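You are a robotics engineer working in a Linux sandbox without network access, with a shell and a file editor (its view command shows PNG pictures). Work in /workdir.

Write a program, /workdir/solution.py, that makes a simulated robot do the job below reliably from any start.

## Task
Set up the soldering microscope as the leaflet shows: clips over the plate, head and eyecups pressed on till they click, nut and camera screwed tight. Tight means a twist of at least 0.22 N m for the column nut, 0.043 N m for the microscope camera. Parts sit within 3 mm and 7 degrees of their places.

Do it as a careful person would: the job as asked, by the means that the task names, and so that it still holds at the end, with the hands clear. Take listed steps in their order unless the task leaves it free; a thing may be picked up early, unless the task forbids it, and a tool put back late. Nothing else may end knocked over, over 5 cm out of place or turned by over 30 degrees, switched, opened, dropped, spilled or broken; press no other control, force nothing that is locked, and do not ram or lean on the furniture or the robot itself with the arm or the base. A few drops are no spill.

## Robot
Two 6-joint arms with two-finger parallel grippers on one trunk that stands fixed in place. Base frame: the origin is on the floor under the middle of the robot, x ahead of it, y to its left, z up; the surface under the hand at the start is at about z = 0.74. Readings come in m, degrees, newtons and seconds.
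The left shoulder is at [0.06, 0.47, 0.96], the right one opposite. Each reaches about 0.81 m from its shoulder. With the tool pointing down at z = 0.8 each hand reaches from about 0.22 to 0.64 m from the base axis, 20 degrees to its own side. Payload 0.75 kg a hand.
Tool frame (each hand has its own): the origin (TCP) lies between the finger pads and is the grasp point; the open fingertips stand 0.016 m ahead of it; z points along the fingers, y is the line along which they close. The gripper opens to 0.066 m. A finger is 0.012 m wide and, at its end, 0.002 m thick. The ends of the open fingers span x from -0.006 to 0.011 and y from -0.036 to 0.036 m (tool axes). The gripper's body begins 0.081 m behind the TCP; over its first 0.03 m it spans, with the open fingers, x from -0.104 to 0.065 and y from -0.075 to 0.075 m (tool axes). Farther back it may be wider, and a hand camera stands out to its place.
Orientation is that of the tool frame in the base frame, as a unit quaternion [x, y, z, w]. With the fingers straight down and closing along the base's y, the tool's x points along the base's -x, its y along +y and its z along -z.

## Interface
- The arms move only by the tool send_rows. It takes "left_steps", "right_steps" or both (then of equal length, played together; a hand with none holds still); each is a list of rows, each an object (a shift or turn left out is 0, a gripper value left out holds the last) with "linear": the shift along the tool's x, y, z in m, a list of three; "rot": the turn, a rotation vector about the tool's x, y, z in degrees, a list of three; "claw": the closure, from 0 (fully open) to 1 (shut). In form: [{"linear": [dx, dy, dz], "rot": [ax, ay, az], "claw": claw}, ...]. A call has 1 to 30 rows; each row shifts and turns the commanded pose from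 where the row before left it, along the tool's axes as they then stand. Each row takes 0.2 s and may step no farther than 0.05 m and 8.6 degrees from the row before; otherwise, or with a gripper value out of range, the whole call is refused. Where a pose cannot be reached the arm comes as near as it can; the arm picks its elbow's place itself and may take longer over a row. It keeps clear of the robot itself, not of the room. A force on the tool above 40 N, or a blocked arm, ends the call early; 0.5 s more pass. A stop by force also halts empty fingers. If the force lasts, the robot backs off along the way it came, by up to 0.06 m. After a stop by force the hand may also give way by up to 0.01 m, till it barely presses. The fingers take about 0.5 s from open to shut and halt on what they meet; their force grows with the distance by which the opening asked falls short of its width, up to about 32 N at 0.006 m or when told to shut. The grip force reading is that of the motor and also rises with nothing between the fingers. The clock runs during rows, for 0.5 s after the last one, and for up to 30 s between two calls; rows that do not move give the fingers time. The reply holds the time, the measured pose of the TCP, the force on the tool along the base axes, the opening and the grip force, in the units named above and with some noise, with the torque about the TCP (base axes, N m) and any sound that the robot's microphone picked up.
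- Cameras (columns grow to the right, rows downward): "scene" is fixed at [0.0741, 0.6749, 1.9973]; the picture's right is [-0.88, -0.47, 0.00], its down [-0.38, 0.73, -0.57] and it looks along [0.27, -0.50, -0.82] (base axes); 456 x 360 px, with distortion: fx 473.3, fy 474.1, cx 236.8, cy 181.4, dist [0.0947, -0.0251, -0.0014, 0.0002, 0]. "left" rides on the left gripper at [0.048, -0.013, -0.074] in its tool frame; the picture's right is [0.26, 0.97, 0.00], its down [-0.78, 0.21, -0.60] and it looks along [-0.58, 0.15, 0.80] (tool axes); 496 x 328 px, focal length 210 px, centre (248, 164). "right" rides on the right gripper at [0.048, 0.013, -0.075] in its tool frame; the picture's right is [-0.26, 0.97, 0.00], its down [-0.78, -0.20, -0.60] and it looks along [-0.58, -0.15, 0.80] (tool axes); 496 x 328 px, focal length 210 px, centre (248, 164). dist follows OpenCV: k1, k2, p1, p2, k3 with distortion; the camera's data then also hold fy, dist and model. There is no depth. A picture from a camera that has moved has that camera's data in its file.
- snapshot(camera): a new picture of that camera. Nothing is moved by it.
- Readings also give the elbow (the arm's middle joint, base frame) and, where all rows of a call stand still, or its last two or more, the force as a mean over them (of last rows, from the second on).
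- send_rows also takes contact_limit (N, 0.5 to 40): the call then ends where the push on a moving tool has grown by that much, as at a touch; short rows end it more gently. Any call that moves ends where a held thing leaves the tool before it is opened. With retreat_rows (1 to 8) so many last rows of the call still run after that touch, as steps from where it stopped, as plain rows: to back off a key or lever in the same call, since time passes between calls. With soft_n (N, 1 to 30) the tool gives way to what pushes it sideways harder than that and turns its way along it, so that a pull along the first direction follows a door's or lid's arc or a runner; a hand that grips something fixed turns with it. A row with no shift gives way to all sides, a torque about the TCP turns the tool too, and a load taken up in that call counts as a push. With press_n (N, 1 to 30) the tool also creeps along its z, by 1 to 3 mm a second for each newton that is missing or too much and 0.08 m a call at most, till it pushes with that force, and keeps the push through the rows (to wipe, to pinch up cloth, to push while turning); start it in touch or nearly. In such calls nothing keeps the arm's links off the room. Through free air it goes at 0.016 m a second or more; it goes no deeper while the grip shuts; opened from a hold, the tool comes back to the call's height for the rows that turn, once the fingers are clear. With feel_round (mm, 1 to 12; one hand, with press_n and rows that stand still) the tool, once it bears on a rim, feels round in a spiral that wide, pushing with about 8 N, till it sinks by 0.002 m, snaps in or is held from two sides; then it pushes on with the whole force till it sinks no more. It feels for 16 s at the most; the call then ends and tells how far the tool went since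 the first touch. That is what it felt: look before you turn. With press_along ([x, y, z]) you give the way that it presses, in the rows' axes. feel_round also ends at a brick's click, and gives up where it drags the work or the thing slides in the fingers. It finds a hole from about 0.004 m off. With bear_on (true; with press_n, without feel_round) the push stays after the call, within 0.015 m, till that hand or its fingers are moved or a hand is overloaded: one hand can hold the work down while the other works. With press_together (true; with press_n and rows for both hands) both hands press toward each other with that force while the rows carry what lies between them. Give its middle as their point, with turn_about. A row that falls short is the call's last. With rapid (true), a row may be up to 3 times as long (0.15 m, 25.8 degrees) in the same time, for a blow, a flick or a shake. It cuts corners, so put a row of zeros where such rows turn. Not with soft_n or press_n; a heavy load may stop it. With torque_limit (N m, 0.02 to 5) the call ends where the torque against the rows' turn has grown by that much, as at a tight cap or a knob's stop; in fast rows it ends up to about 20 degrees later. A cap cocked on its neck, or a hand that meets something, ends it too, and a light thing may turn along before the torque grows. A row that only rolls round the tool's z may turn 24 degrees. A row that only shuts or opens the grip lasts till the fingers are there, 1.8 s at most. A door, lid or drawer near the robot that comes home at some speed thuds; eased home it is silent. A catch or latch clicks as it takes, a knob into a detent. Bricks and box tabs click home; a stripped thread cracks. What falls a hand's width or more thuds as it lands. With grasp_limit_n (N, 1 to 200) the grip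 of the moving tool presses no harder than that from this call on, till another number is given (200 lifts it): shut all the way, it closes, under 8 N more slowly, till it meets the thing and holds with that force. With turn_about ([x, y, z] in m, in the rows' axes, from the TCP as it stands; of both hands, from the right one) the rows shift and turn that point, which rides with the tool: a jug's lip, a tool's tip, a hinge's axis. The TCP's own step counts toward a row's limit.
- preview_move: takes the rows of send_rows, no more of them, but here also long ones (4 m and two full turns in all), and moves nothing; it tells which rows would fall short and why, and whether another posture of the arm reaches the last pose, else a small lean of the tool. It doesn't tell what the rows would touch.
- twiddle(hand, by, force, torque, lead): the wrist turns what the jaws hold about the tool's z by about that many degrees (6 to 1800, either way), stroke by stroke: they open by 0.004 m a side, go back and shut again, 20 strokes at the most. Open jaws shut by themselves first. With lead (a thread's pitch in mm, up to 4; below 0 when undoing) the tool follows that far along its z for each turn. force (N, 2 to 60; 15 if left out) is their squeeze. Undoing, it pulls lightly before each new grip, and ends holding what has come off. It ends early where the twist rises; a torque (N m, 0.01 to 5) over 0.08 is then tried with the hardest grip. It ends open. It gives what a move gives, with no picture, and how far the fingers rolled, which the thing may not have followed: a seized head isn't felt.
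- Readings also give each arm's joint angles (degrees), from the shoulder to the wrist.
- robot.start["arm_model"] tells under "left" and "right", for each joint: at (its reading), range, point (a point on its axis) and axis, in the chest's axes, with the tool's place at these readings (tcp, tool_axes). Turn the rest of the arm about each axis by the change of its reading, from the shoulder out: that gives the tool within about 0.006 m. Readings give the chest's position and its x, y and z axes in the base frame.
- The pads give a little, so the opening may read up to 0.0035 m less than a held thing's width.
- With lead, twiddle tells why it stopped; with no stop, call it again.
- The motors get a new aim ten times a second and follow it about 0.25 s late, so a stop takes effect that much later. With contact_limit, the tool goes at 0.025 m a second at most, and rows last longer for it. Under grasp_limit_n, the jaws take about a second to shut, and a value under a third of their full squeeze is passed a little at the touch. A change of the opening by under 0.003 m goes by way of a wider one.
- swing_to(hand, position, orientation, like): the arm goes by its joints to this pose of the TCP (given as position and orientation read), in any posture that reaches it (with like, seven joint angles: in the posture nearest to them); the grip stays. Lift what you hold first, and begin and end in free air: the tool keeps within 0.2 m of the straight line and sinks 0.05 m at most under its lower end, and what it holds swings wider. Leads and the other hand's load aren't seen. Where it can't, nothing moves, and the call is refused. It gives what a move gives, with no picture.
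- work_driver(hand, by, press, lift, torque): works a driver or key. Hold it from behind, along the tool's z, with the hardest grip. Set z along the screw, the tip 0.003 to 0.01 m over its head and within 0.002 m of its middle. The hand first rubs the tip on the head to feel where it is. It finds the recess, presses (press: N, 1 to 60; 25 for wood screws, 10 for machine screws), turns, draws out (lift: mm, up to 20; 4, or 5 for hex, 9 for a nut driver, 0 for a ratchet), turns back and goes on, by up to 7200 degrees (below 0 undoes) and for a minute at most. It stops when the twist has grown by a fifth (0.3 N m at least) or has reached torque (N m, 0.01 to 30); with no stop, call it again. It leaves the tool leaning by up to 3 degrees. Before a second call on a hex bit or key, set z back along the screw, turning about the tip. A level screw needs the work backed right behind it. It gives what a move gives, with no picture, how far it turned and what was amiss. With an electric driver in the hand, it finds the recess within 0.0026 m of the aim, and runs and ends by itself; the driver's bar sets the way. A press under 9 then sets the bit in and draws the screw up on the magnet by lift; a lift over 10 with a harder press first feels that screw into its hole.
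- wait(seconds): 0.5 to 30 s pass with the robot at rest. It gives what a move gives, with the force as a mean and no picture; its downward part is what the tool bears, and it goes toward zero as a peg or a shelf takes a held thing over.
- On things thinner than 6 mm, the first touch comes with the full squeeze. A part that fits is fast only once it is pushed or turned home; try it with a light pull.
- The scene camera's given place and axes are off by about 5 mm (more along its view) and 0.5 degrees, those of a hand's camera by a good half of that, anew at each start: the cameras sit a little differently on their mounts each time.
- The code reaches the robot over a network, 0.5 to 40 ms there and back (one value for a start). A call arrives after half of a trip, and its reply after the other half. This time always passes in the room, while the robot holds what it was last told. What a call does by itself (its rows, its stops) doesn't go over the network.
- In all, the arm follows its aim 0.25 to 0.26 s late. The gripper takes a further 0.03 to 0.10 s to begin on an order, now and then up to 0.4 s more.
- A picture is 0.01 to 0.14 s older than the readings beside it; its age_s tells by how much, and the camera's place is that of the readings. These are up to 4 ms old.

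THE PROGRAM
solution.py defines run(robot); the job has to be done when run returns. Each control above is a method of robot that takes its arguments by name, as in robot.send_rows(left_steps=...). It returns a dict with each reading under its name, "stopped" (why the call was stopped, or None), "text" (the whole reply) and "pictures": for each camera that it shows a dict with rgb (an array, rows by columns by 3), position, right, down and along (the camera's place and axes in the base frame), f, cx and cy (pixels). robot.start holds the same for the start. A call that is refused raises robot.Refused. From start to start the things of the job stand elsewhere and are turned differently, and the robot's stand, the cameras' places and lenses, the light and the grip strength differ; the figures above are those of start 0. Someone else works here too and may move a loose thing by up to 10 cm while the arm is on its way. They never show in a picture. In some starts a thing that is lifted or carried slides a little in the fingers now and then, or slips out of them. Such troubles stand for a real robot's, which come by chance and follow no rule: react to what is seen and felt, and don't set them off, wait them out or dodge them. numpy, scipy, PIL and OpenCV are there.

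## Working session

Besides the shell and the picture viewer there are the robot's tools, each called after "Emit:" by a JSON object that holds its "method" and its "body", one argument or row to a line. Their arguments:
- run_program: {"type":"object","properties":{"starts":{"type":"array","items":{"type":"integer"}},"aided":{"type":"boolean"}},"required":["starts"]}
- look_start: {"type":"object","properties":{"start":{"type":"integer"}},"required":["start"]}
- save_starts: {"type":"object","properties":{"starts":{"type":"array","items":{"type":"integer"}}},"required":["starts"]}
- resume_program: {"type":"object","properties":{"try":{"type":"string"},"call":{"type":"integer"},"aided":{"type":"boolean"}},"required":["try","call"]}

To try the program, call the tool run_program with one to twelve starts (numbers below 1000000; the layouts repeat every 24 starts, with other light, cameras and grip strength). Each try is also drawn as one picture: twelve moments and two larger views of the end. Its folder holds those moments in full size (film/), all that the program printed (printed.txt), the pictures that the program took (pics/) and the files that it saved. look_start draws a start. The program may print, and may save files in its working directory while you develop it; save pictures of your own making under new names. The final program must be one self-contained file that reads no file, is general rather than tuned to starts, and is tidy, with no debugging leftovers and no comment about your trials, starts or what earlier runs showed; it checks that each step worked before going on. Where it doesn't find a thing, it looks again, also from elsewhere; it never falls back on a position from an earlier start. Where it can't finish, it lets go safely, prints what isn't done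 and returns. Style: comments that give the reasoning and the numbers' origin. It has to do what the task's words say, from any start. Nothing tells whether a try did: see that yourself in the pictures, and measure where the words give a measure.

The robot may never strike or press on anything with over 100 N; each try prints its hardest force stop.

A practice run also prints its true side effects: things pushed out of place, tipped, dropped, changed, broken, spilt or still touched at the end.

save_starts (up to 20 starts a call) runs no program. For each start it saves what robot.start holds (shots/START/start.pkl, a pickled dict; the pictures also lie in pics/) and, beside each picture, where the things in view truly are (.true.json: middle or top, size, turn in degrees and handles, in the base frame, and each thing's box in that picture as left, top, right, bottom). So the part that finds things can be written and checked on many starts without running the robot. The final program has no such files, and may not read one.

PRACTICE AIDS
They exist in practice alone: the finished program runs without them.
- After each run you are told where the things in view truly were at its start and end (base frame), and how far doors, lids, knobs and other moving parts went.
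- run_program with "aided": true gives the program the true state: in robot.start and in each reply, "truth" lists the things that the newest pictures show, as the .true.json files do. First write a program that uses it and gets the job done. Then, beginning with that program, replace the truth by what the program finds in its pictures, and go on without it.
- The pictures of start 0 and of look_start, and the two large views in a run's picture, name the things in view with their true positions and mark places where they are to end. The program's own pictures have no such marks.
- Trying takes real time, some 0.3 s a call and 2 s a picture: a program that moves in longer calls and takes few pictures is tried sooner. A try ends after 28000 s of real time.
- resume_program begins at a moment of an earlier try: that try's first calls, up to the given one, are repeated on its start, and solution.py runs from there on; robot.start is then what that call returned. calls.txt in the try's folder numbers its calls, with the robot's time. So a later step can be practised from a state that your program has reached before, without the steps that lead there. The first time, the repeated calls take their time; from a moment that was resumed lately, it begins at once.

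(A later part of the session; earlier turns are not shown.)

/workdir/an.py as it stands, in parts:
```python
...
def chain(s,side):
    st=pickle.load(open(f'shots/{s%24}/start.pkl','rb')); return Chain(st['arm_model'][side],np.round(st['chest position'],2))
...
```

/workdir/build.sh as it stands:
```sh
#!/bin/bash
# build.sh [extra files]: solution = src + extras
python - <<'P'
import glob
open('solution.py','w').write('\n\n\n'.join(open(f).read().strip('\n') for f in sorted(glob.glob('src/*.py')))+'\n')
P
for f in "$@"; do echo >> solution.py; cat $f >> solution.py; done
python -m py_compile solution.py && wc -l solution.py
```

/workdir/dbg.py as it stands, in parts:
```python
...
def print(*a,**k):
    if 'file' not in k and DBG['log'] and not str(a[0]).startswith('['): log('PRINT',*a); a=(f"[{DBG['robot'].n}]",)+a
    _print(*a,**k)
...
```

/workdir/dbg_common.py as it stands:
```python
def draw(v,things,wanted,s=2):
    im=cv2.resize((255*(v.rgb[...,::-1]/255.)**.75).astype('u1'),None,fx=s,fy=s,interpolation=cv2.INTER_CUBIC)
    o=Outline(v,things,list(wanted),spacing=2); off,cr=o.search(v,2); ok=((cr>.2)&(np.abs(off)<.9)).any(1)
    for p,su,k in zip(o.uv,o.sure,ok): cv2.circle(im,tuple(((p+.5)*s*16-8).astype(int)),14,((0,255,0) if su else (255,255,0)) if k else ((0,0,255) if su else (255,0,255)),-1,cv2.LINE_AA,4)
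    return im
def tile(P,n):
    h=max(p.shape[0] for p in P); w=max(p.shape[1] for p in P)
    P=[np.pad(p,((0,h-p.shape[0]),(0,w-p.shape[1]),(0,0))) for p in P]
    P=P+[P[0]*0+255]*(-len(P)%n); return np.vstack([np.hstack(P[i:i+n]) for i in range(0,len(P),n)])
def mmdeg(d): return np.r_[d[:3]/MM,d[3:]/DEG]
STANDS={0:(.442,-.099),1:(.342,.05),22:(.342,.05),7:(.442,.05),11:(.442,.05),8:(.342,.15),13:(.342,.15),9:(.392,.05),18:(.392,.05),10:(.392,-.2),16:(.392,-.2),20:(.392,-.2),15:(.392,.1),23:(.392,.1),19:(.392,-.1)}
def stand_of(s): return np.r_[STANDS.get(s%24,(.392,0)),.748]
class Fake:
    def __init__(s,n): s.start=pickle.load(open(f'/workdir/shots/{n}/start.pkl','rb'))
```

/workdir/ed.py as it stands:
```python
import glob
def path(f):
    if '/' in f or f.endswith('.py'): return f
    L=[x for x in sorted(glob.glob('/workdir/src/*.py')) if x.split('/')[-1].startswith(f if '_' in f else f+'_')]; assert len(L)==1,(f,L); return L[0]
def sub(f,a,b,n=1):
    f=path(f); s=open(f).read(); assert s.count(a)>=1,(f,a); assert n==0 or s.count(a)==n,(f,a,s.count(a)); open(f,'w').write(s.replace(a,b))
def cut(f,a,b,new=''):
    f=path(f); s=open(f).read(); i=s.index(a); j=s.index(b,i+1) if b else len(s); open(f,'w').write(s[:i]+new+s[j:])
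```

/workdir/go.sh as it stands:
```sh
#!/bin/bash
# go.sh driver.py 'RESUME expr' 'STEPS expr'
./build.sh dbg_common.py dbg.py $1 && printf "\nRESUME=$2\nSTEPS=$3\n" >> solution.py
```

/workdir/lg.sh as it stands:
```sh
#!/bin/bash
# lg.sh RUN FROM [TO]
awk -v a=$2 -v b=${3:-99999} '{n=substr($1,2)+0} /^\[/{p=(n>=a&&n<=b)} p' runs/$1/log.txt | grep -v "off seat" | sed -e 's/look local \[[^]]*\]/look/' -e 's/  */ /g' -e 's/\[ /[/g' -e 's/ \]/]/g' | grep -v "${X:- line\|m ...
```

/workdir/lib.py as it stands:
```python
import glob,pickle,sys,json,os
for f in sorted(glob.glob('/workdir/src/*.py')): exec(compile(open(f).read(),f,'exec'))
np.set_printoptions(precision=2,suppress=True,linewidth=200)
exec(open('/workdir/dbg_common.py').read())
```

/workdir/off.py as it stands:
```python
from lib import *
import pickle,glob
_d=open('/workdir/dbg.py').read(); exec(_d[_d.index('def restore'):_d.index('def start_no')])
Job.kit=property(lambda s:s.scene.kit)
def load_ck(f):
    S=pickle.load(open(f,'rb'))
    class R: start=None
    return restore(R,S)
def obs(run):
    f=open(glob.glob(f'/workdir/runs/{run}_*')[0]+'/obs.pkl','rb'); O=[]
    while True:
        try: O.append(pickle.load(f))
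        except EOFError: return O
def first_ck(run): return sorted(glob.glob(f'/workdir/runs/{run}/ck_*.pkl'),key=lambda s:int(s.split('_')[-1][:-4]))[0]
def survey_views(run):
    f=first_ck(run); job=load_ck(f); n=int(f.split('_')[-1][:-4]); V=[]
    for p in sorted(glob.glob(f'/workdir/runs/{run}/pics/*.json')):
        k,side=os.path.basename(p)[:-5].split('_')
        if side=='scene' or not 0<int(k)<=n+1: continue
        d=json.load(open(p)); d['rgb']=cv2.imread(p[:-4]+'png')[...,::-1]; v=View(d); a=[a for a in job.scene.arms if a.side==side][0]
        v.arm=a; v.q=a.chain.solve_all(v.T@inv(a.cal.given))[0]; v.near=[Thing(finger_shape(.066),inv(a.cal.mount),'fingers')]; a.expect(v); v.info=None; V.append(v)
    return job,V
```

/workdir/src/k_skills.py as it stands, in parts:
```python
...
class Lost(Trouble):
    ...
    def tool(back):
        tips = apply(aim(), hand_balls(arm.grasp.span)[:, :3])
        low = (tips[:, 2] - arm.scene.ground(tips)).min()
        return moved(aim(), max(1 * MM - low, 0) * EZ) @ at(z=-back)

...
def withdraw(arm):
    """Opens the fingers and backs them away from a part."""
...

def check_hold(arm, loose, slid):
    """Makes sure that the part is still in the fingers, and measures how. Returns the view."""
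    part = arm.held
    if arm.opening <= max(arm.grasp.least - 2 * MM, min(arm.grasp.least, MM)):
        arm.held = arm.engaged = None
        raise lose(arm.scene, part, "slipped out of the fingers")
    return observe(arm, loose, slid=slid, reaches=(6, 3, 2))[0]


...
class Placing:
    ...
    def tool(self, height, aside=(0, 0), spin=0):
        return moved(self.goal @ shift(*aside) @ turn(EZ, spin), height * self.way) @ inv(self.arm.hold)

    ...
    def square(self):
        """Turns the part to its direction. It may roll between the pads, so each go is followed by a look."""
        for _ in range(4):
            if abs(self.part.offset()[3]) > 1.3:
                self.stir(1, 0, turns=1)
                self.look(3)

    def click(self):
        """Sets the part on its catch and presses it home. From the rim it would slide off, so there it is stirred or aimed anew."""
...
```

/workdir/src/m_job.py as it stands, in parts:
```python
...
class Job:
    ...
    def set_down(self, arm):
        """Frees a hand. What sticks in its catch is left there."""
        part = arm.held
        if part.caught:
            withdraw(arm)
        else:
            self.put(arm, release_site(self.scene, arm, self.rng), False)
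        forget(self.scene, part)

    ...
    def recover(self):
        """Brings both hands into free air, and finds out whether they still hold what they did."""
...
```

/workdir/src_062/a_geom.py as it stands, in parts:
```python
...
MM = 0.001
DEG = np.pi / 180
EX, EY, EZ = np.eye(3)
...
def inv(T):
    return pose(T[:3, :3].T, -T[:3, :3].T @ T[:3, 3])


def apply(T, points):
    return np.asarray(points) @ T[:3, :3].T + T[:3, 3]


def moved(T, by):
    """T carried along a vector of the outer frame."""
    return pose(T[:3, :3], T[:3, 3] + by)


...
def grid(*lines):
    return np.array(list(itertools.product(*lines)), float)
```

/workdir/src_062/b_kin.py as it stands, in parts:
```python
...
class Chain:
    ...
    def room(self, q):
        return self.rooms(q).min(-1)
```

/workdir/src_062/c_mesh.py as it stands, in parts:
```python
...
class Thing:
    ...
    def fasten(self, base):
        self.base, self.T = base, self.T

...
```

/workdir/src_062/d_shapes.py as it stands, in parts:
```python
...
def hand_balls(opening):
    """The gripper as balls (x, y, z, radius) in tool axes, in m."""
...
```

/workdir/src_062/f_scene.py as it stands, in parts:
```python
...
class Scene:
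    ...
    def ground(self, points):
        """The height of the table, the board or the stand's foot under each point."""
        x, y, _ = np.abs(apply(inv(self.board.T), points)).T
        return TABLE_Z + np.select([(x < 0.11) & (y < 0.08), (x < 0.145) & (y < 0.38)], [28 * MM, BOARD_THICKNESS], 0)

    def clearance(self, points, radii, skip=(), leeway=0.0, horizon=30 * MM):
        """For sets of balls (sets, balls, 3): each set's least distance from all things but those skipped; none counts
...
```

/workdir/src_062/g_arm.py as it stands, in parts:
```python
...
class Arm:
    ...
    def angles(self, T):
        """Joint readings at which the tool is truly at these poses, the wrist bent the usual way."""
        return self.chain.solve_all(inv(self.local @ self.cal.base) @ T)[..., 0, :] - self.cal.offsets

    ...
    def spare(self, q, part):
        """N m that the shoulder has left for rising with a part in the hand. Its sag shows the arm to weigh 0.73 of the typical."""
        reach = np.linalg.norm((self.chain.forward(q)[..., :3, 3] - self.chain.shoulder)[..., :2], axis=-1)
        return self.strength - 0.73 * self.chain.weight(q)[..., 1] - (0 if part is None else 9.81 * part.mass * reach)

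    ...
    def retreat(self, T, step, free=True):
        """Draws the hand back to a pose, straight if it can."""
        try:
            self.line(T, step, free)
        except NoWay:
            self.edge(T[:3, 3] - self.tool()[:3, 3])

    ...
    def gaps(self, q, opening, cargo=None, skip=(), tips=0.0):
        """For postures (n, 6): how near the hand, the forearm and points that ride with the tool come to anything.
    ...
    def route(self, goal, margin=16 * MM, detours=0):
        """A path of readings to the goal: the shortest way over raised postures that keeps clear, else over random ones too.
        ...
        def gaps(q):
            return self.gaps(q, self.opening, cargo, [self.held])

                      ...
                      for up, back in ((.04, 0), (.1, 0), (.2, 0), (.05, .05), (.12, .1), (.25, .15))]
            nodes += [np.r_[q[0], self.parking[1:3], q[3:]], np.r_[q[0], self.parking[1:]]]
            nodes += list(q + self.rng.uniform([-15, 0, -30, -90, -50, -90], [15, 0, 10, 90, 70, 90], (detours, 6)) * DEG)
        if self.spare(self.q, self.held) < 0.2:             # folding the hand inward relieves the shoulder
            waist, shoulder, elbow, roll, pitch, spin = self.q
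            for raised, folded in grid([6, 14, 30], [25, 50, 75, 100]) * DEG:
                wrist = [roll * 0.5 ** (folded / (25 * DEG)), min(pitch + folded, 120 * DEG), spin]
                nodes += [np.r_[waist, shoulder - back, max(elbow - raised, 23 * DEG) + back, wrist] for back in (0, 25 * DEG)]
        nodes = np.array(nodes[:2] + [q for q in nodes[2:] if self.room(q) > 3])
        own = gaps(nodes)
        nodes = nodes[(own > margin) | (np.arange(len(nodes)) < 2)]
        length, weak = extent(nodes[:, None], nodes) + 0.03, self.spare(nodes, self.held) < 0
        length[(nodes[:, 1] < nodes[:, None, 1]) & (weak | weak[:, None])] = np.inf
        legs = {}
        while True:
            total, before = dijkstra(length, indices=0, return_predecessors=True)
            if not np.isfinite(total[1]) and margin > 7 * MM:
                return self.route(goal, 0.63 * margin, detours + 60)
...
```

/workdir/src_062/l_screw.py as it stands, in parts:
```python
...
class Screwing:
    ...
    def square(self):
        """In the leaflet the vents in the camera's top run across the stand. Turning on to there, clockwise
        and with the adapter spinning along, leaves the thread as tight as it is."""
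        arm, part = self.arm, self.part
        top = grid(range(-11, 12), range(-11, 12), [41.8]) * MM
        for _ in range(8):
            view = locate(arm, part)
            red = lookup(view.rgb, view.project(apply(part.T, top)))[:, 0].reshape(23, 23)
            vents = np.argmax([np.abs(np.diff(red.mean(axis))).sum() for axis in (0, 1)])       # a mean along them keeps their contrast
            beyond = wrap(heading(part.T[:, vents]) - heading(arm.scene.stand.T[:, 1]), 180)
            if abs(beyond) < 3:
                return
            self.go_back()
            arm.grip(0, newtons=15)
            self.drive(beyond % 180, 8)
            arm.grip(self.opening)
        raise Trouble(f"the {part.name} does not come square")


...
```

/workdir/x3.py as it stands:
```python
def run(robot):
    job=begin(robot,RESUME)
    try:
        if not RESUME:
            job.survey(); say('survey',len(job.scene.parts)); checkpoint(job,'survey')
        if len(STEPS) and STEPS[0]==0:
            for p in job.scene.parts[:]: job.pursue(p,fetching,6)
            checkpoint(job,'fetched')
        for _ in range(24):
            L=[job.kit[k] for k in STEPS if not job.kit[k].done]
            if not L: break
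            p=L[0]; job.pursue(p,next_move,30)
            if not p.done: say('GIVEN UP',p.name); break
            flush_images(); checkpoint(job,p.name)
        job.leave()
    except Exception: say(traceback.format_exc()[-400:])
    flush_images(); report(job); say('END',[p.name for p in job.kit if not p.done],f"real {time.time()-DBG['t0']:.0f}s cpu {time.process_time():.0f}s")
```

```bash
cd /workdir; cat > stuck.py <<'E'
from off import *
import time
np.set_printoptions(precision=1,suppress=True,linewidth=200)
def load(run,n,side='right'):
    f=open(f'runs/{run}/obs.pkl','rb')
    while True:
        o=pickle.load(f)
        if o['n']>=n: break
    cks=[c for c in sorted(glob.glob(f'runs/{run}/ck_*.pkl'),key=lambda s:int(s.split('_')[-1][:-4])) if int(c.split('_')[-1][:-4])<=n]
    job=load_ck(cks[-1]); sc=job.scene; K=job.kit
    for p in K: p.fasten(None)
    sc.stand.T=o['stand']; sc.parts=[]
    for p,(T,ins,m) in zip(K,o['parts']):
        p.T=T
        if m: p.fasten(p.parent)
        if ins: sc.parts.append(p)
    for a in sc.arms: a.q=a.parking; a.local=np.eye(4)
    arm=[a for a in sc.arms if a.side==side][0]
    arm.q=arm.angles(o['prior']@inv(o['mount'])); arm.opening=o['opening']; arm.held=None if o['held'] is None else K[o['held']]; arm.hold=o['hold']
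    return job,arm
E
cat > t83.py <<'E'
from stuck import *
for run,n in(('064_start106',349),('064_start106',360),('064_start107',618),('064_start107',630)):
    job,arm=load(run,n); sc=job.scene; cargo=apply(arm.hold,arm.held.skin)
    print(run,n,arm.q/DEG,'spare',arm.spare(arm.q,arm.held).round(2),'gap',arm.gaps(arm.q[None],arm.opening,cargo,[arm.held])/MM)
    if n in(349,618): continue
    waist, shoulder, elbow, roll, pitch, spin = arm.q
    for raised, folded in grid([6, 14, 30], [25, 50, 75]) * DEG:
        wrist = [roll * 0.5 ** (folded / (25 * DEG)), min(pitch + folded, 120 * DEG), spin]
        g=np.r_[waist, shoulder, max(elbow - raised, 23 * DEG), wrist]; q=np.linspace(arm.q,g,10)
        G=arm.gaps(q,arm.opening,cargo,[arm.held]); k=G.argmin()
        who=min([t for t in sc.things if t is not arm.held],key=lambda t:arm.gaps(q[k:k+1],arm.opening,cargo,[x for x in sc.things if x is not t])[0]).name
        print('  ',raised/DEG,folded/DEG,'spare',arm.spare(g,arm.held).round(2),'room',arm.room(g).round(),(G/MM).round(),who)
print(arm.chain.limits/DEG if hasattr(arm.chain,'limits') else vars(arm.chain).keys())
E
python t83.py
```

```text
064_start106 349 [ 64.4  68.   34.5 -49.1  68.4 -95.2] spare -0.37 gap [15.4]
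064_start106 360 [ 64.5  68.3  29.2 -48.   73.7 -99.7] spare -0.4 gap [30.]
   6.0 25.0 spare -0.11 room 2.0 [30. 30. 30. 30. 28. 25. 20. 12.  8. 10.] ring light
   6.0 50.0 spare 0.18 room 2.0 [30. 30. 27. 20. -1.  0.  5. 10. 25. 30.] ring light
   6.0 75.0 spare 0.18 room 2.0 [30. 30. 24. 16. -1.  1.  7. 14. 22. 28.] ring light
   14.0 25.0 spare -0.11 room 2.0 [30. 30. 30. 30. 28. 26. 21. 13.  9. 11.] ring light
   14.0 50.0 spare 0.18 room 2.0 [30. 30. 27. 21. -0.  1.  6. 11. 25. 30.] ring light
   14.0 75.0 spare 0.18 room 2.0 [30. 30. 24. 16. -1.  1.  7. 15. 22. 28.] ring light
   29.999999999999996 25.0 spare -0.11 room 2.0 [30. 30. 30. 30. 28. 26. 21. 13.  9. 11.] ring light
   29.999999999999996 50.0 spare 0.18 room 2.0 [30. 30. 27. 21. -0.  1.  6. 11. 25. 30.] ring light
   29.999999999999996 75.0 spare 0.18 room 2.0 [30. 30. 24. 16. -1.  1.  7. 15. 22. 28.] ring light
064_start107 618 [35.9 67.5 33.  -9.2 36.2  8.2] spare -0.84 gap [18.7]
064_start107 630 [ 36.7  70.   20.5 -10.4  48.    7.8] spare -0.92 gap [30.]
   6.0 25.0 spare -0.59 room -0.0 [30. 30. 30. 26. 18. 12.  5. -0. -5. -8.] table
   6.0 50.0 spare -0.24 room -0.0 [30. 30. 22. 11. -2. -6. -7. -7. -5. -3.] table
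   6.0 75.0 spare 0.07 room -0.0 [30. 30. 13. -1. -5. -4. -4.  3. 18. -4.] holders
   14.0 25.0 spare -0.59 room -0.0 [30. 30. 30. 26. 18. 12.  5. -0. -5. -8.] table
   14.0 50.0 spare -0.24 room -0.0 [30. 30. 22. 11. -2. -6. -7. -7. -5. -3.] table
   14.0 75.0 spare 0.07 room -0.0 [30. 30. 13. -1. -5. -4. -4.  3. 18. -4.] holders
   29.999999999999996 25.0 spare -0.59 room -0.0 [30. 30. 30. 26. 18. 12.  5. -0. -5. -8.] table
   29.999999999999996 50.0 spare -0.24 room -0.0 [30. 30. 22. 11. -2. -6. -7. -7. -5. -3.] table
   29.999999999999996 75.0 spare 0.07 room -0.0 [30. 30. 13. -1. -5. -4. -4.  3. 18. -4.] holders
[[-175.   175. ]
 [-104.    70. ]
 [  19.2  178. ]
 [-175.   175. ]
 [-105.   126. ]
 [-175.   175. ]]
```

```bash
cd /workdir; cat > e.py <<'E'
from ed import *
sub('g_arm','''        nodes = np.array(nodes[:2] + [q for q in nodes[2:] if self.room(q) > 3])
''','''            for side, bent in grid([-85, 85], [-10, 5, 20]) * DEG:          # with no room below, it folds sideways
                nodes += [np.r_[waist, shoulder - back, max(elbow + bent, 23 * DEG) + back, side, fold, spin]
                          for back, fold in ((0, pitch), (0, 120 * DEG), (25 * DEG, 120 * DEG))]
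        nodes = np.array(nodes[:2] + [q for q in nodes[2:] if self.room(q) >= min(self.room(self.q), 3)])
''')
E
python e.py; ./build.sh; cat lib.py | head -5; cat > t84.py <<'E'
from stuck import *
for run,n in(('064_start106',349),('064_start106',360),('064_start107',618),('064_start107',630)):
    job,arm=load(run,n); sc=job.scene; cargo=apply(arm.hold,arm.held.skin)
    goal=np.r_[arm.q[0]-10*DEG,20*DEG,80*DEG,0,70*DEG,arm.q[5]]
    t=time.time()
    try: P=arm.route(goal)
    except NoWay as e: print(run,n,e); continue
    print(run,n,len(P),f'{time.time()-t:.1f}s')
    for q in P[::max(len(P)//8,1)]: print('   ',(q/DEG).round(),arm.spare(q,arm.held).round(2),(arm.gaps(q[None],arm.opening,cargo,[arm.held])/MM).round())
E
python t84.py; for a in "104 696 707" "98 594 604" "96 726 734"; do X=mass W=230 ./lg.sh 064_start$a | sed 's/| zoom body[^|]*|/|/; s/look stand[^|]*|//' | grep -v " line \| grip \|REPLY"; done
```

```text
2944 solution.py
import glob,pickle,sys,json,os
for f in sorted(glob.glob('/workdir/src/*.py')): exec(compile(open(f).read(),f,'exec'))
np.set_printoptions(precision=2,suppress=True,linewidth=200)
exec(open('/workdir/dbg_common.py').read())
064_start106 349 45 0.1s
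    [ 64.  68.  35. -51.  68. -95.] -0.37 [18.]
    [ 64.  68.  38. -75.  68. -95.] -0.37 [25.]
    [ 64.  68.  40. -85.  84. -95.] -0.19 [23.]
    [ 64.  68.  40. -85. 117. -95.] 0.24 [30.]
    [ 64.  62.  46. -85. 120. -95.] 0.41 [30.]
    [ 64.  51.  57. -85. 120. -95.] 0.77 [30.]
    [ 63.  41.  66. -76. 115. -95.] 1.19 [30.]
    [ 60.  33.  71. -49.  99. -95.] 1.45 [20.]
    [ 57.  25.  76. -20.  82. -95.] 1.73 [30.]
064_start106 360 32 0.1s
    [  64.   68.   30.  -50.   76. -100.] -0.36 [30.]
    [  64.   68.   32.  -66.   97. -100.] -0.08 [30.]
    [  64.   68.   34.  -83.  117. -100.] 0.18 [30.]
    [  64.   65.   38.  -79.  116. -100.] 0.24 [30.]
    [  62.   58.   44.  -68.  110. -100.] 0.34 [25.]
    [  61.   52.   50.  -56.  103. -100.] 0.51 [27.]
    [  59.   42.   59.  -39.   93. -100.] 0.85 [30.]
    [  56.   29.   72.  -15.   79. -100.] 1.46 [30.]
064_start107 618 51 0.1s
    [ 36.  67.  33. -12.  36.   8.] -0.85 [23.]
    [ 36.  67.  27. -54.  36.   8.] -0.96 [30.]
    [ 36.  67.  23. -85.  40.   8.] -0.97 [30.]
    [ 36.  67.  23. -85.  82.   8.] -0.54 [30.]
    [ 36.  67.  23. -85. 120.   8.] 0.01 [30.]
    [ 35.  62.  30. -75. 114.   8.] 0.05 [30.]
    [ 33.  54.  39. -61. 106.   8.] 0.19 [30.]
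    [ 31.  44.  52. -42.  95.   8.] 0.53 [30.]
    [ 27.  26.  73. -10.  76.   8.] 1.46 [30.]
064_start107 630 46 0.0s
    [ 37.  70.  21. -14.  48.   8.] -0.92 [30.]
    [ 37.  70.  22. -51.  48.   8.] -0.93 [30.]
    [ 37.  70.  23. -85.  48.   8.] -0.94 [30.]
    [ 37.  70.  30. -85.  77.   8.] -0.57 [30.]
    [ 37.  70.  38. -85. 110.   8.] -0.0 [30.]
    [ 36.  67.  43. -79. 116.   8.] 0.19 [30.]
    [ 34.  59.  49. -66. 109.   8.] 0.3 [30.]
    [ 33.  49.  57. -50.  99.   8.] 0.54 [30.]
    [ 30.  36.  67. -27.  86.   8.] 1.03 [30.]
    [27. 20. 80.  0. 70.  8.] 1.8 [30.]
[697]  held 0.56/550 d[-0. -0. -0. 0.1 -0. -0.] truth-me [0.6 -1.1 -0.2] tilt 1/0
[699] touch() h 15.7 -> 5.2 off [1.5 -0.6 -0. -0.4 0.3] F [1.9 -2.4 4.1]
[700]  held 0.62/550 d[-0.2 -0.1 -0.5 0.5 -0.7 -0.2] truth-me [1. -0.8 0.1] tilt 1/1
[701] stir(2, 0) h 5.5 -> 5.4 off [1.3 -1. -0.5 0.1 0.5] F [-2. 6.6 -3.7]
[702] press step [-3.4 -2.2 -1.6 -0.9 0.9 0.7] F [3.2 -2.4 8.9]
[703] press step [-1.2 -1.5 -1. -0.4 0.1 -0.4] F [7.6 -6.7 18.6]
[704] press step [-0.5 0.5 -0.8 -0.1 -0.3 -0.2] F [8.3 -4.8 21.7]
[705] press step [-0.5 2.4 -4.2 1. 0.2 -0.1] F [11.8 -6.2 23.1]
[705] press() h 5.4 -> 0.0 off [-5.3 -2.2 -0.8 1.1 0.5] F [11.8 -6.2 23.1]
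[706] stir(1, 0) h 0.0 -> -0.7 off [-1.2 -1.2 0. 0.2 0.2] F [-4.2 4.8 -0.3]
[707]  held 0.43/486 d[0.1 -0.3 -2.3 2.2 1.6 5.6] truth-me [2.8 1.5 -2.5] tilt 0/2
[595] touch() h 16.4 -> 4.8 off [-0.4 -0.5 -0.2 -0.4 0.2] F [4.1 10.5 4.7]
[596]  held 0.61/701 d[0.1 0. -0.1 -0.2 -1.1 -0.1] truth-me [0.6 -0.4 0.3] tilt 2/2
[597] stir(2, 0) h 4.7 -> 4.8 off [0.2 -0.4 -0. 0.4 0.] F [-4.3 -11.7 -2.9]
[598] press step [-1.9 -0.7 -1.6 0.5 0.9 -0.4] F [8.3 10.3 13.3]
[599] press step [-1.7 0.3 -0.4 -0. 0.2 0.1] F [8.3 6.1 15.6]
[600] press step [-0.5 0.3 0.1 0.1 -0.1 -0.1] F [7.3 -0.2 19.3]
[601] press step [-0.7 0.4 -0.3 -0.2 -0. 0.2] F [3.2 -11.1 18.3]
[602] press step [-0.1 0.9 -1.2 -0.3 -0.1 0.2] F [3.4 -9.9 24.7]
[602] press() h 4.8 -> 1.6 off [-5.6 0.9 0.2 1.3 0.1] F [3.4 -9.9 24.7]
[603] stir(1, 0) h 1.6 -> 0.7 off [-2.7 0.3 -0.1 0.3 -0.] F [-1.6 -1.8 6.1]
[604]  held 0.61/702 d[-0.6 -0. -0.6 -0.4 -2.6 0.] truth-me [0.6 -0.4 0.3] tilt 3/3
[604] click() h 16.4 -> 0.7 off [-0.9 1. 0.3 -2.4 0.] F [-1.6 -1.8 6.1]
[730]  held 0.69/631 d[0. -0.2 -0.1 0.3 -0.5 1.4] truth-me [0.9 -0.1 0.4] tilt 0/1
[733]  held 0.71/526 d[0.6 0.1 0.8 0.2 -8.7 6.6] truth-me [1.3 -0.5 0.5] tilt 9/9
[733] PRINT Trying again: the right arm does not reach that far.
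```

```bash
cd /workdir; cat > e.py <<'E'
from ed import *
sub('m_job','''        """Frees a hand. What sticks in its catch is left there."""
        part = arm.held
        if part.caught:
            withdraw(arm)
''','''        """Frees a hand. What sticks in its catch is left there; what reaches no rest goes straight down, if the bench is free there."""
        part = arm.held
        if part.caught or arm.retried > 6 and sink(arm):
            withdraw(arm)
''')
sub('m_job','''        for _ in range(4):
            try:
                self.recover()
                for arm in self.scene.arms:
                    if arm.held is not None:
''','''        for _ in range(8):
            try:
                self.recover()
                for arm in self.scene.arms:
                    if arm.held is not None:
                        arm.retried += 1
''')
sub('k_sk','''def check_hold(arm, loose, slid):''','''def sink(arm):
    """Lowers the held part as far as it and the hand stay clear, if that brings it to the bench. Returns whether it did."""
    part, drops = arm.held, np.arange(0, 300, 2) * MM
    skin, q = apply(part.T, part.skin), arm.angles(np.array([moved(arm.tool(), -drop * EZ) for drop in drops]))
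    free = arm.room(q) > 1
    free[free] = arm.gaps(q[free], arm.opening, apply(arm.hold, part.skin), [part]) > 0
    drop = drops[free.argmin()]
    if (skin[:, 2] - arm.scene.ground(skin)).min() - drop > 10 * MM:
        return False
    arm.retreat(moved(arm.tool(), -drop * EZ), 4 * MM, free=False)
    return True


def check_hold(arm, loose, slid):''')
E
python e.py; cat > t85.py <<'E'
from stuck import *
for run,n in(('064_start106',349),('064_start106',360),('064_start107',618),('064_start107',630)):
    job,arm=load(run,n); arm.retreat=lambda T,*a,**k: print('retreat',(T-arm.tool())[:3,3]/MM)
    print(run,n,sink(arm))
E
python t85.py
```

```text
retreat [  0.   0. -10.]
064_start106 349 True
064_start106 360 False
retreat [  0.   0. -16.]
064_start107 618 True
064_start107 630 False
```

```bash
cd /workdir; cat > e.py <<'E'
from ed import *
cut('k_sk','def sink(arm):','def check_hold','''def sink(arm):
    """Lowers the held part as far as it and the hand stay clear, if that brings it to the bench. Returns whether it did."""
    part, balls, drops = arm.held, hand_balls(arm.grasp.span), np.arange(0, 300, 2) * MM
    skin = apply(part.T, part.skin)
    points = np.vstack([skin, apply(arm.tool(), balls[:, :3])]) - drops[:, None, None] * EZ
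    drop = drops[np.argmax(arm.scene.clearance(points, np.r_[np.zeros(len(skin)), balls[:, 3]], [part]) < 0)]
    if (skin[:, 2] - arm.scene.ground(skin)).min() - drop > 10 * MM:
        return False
    arm.retreat(moved(arm.tool(), -drop * EZ), 4 * MM, free=False)
    return apply(part.T, part.skin)[:, 2].min() < skin[:, 2].min() - drop + 8 * MM


''')
E
python e.py; sed -i 's/arm.retreat=lambda.*/arm.play=lambda path,*a,arm=arm,**k: (setattr(arm,"q",path[-1]),setattr(arm.held,"T",arm.tool()@arm.hold),print("lowest",apply(arm.held.T,arm.held.skin)[:,2].min()-TABLE_Z))/' t85.py; python t85.py; ./go.sh x3.py None 'range(16)'
```

```text
3135 solution.py
Traceback (most recent call last):
  File "/workdir/t85.py", line 4, in <module>
    print(run,n,sink(arm))
                ~~~~^^^^^
  File "/workdir/src/k_skills.py", line 297, in sink
    part, balls, drops = arm.held, hand_balls(arm.grasp.span), np.arange(0, 300, 2) * MM
                                              ^^^^^^^^^^^^^^
AttributeError: 'NoneType' object has no attribute 'span'
```

```bash
cd /workdir; sed -i 's/part, balls, drops = arm.held, hand_balls(arm.grasp.span)/part, balls, drops = arm.held, hand_balls(round(arm.opening, 3))/' src/k_skills.py; python t85.py; ./go.sh x3.py None 'range(16)'
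```

```text
lowest 0.008215219892658387
064_start106 349 True
lowest 0.006282570247765129
064_start106 360 True
lowest -0.0004594309409414743
064_start107 618 True
lowest -0.0010266358722069713
064_start107 630 True
3135 solution.py
```

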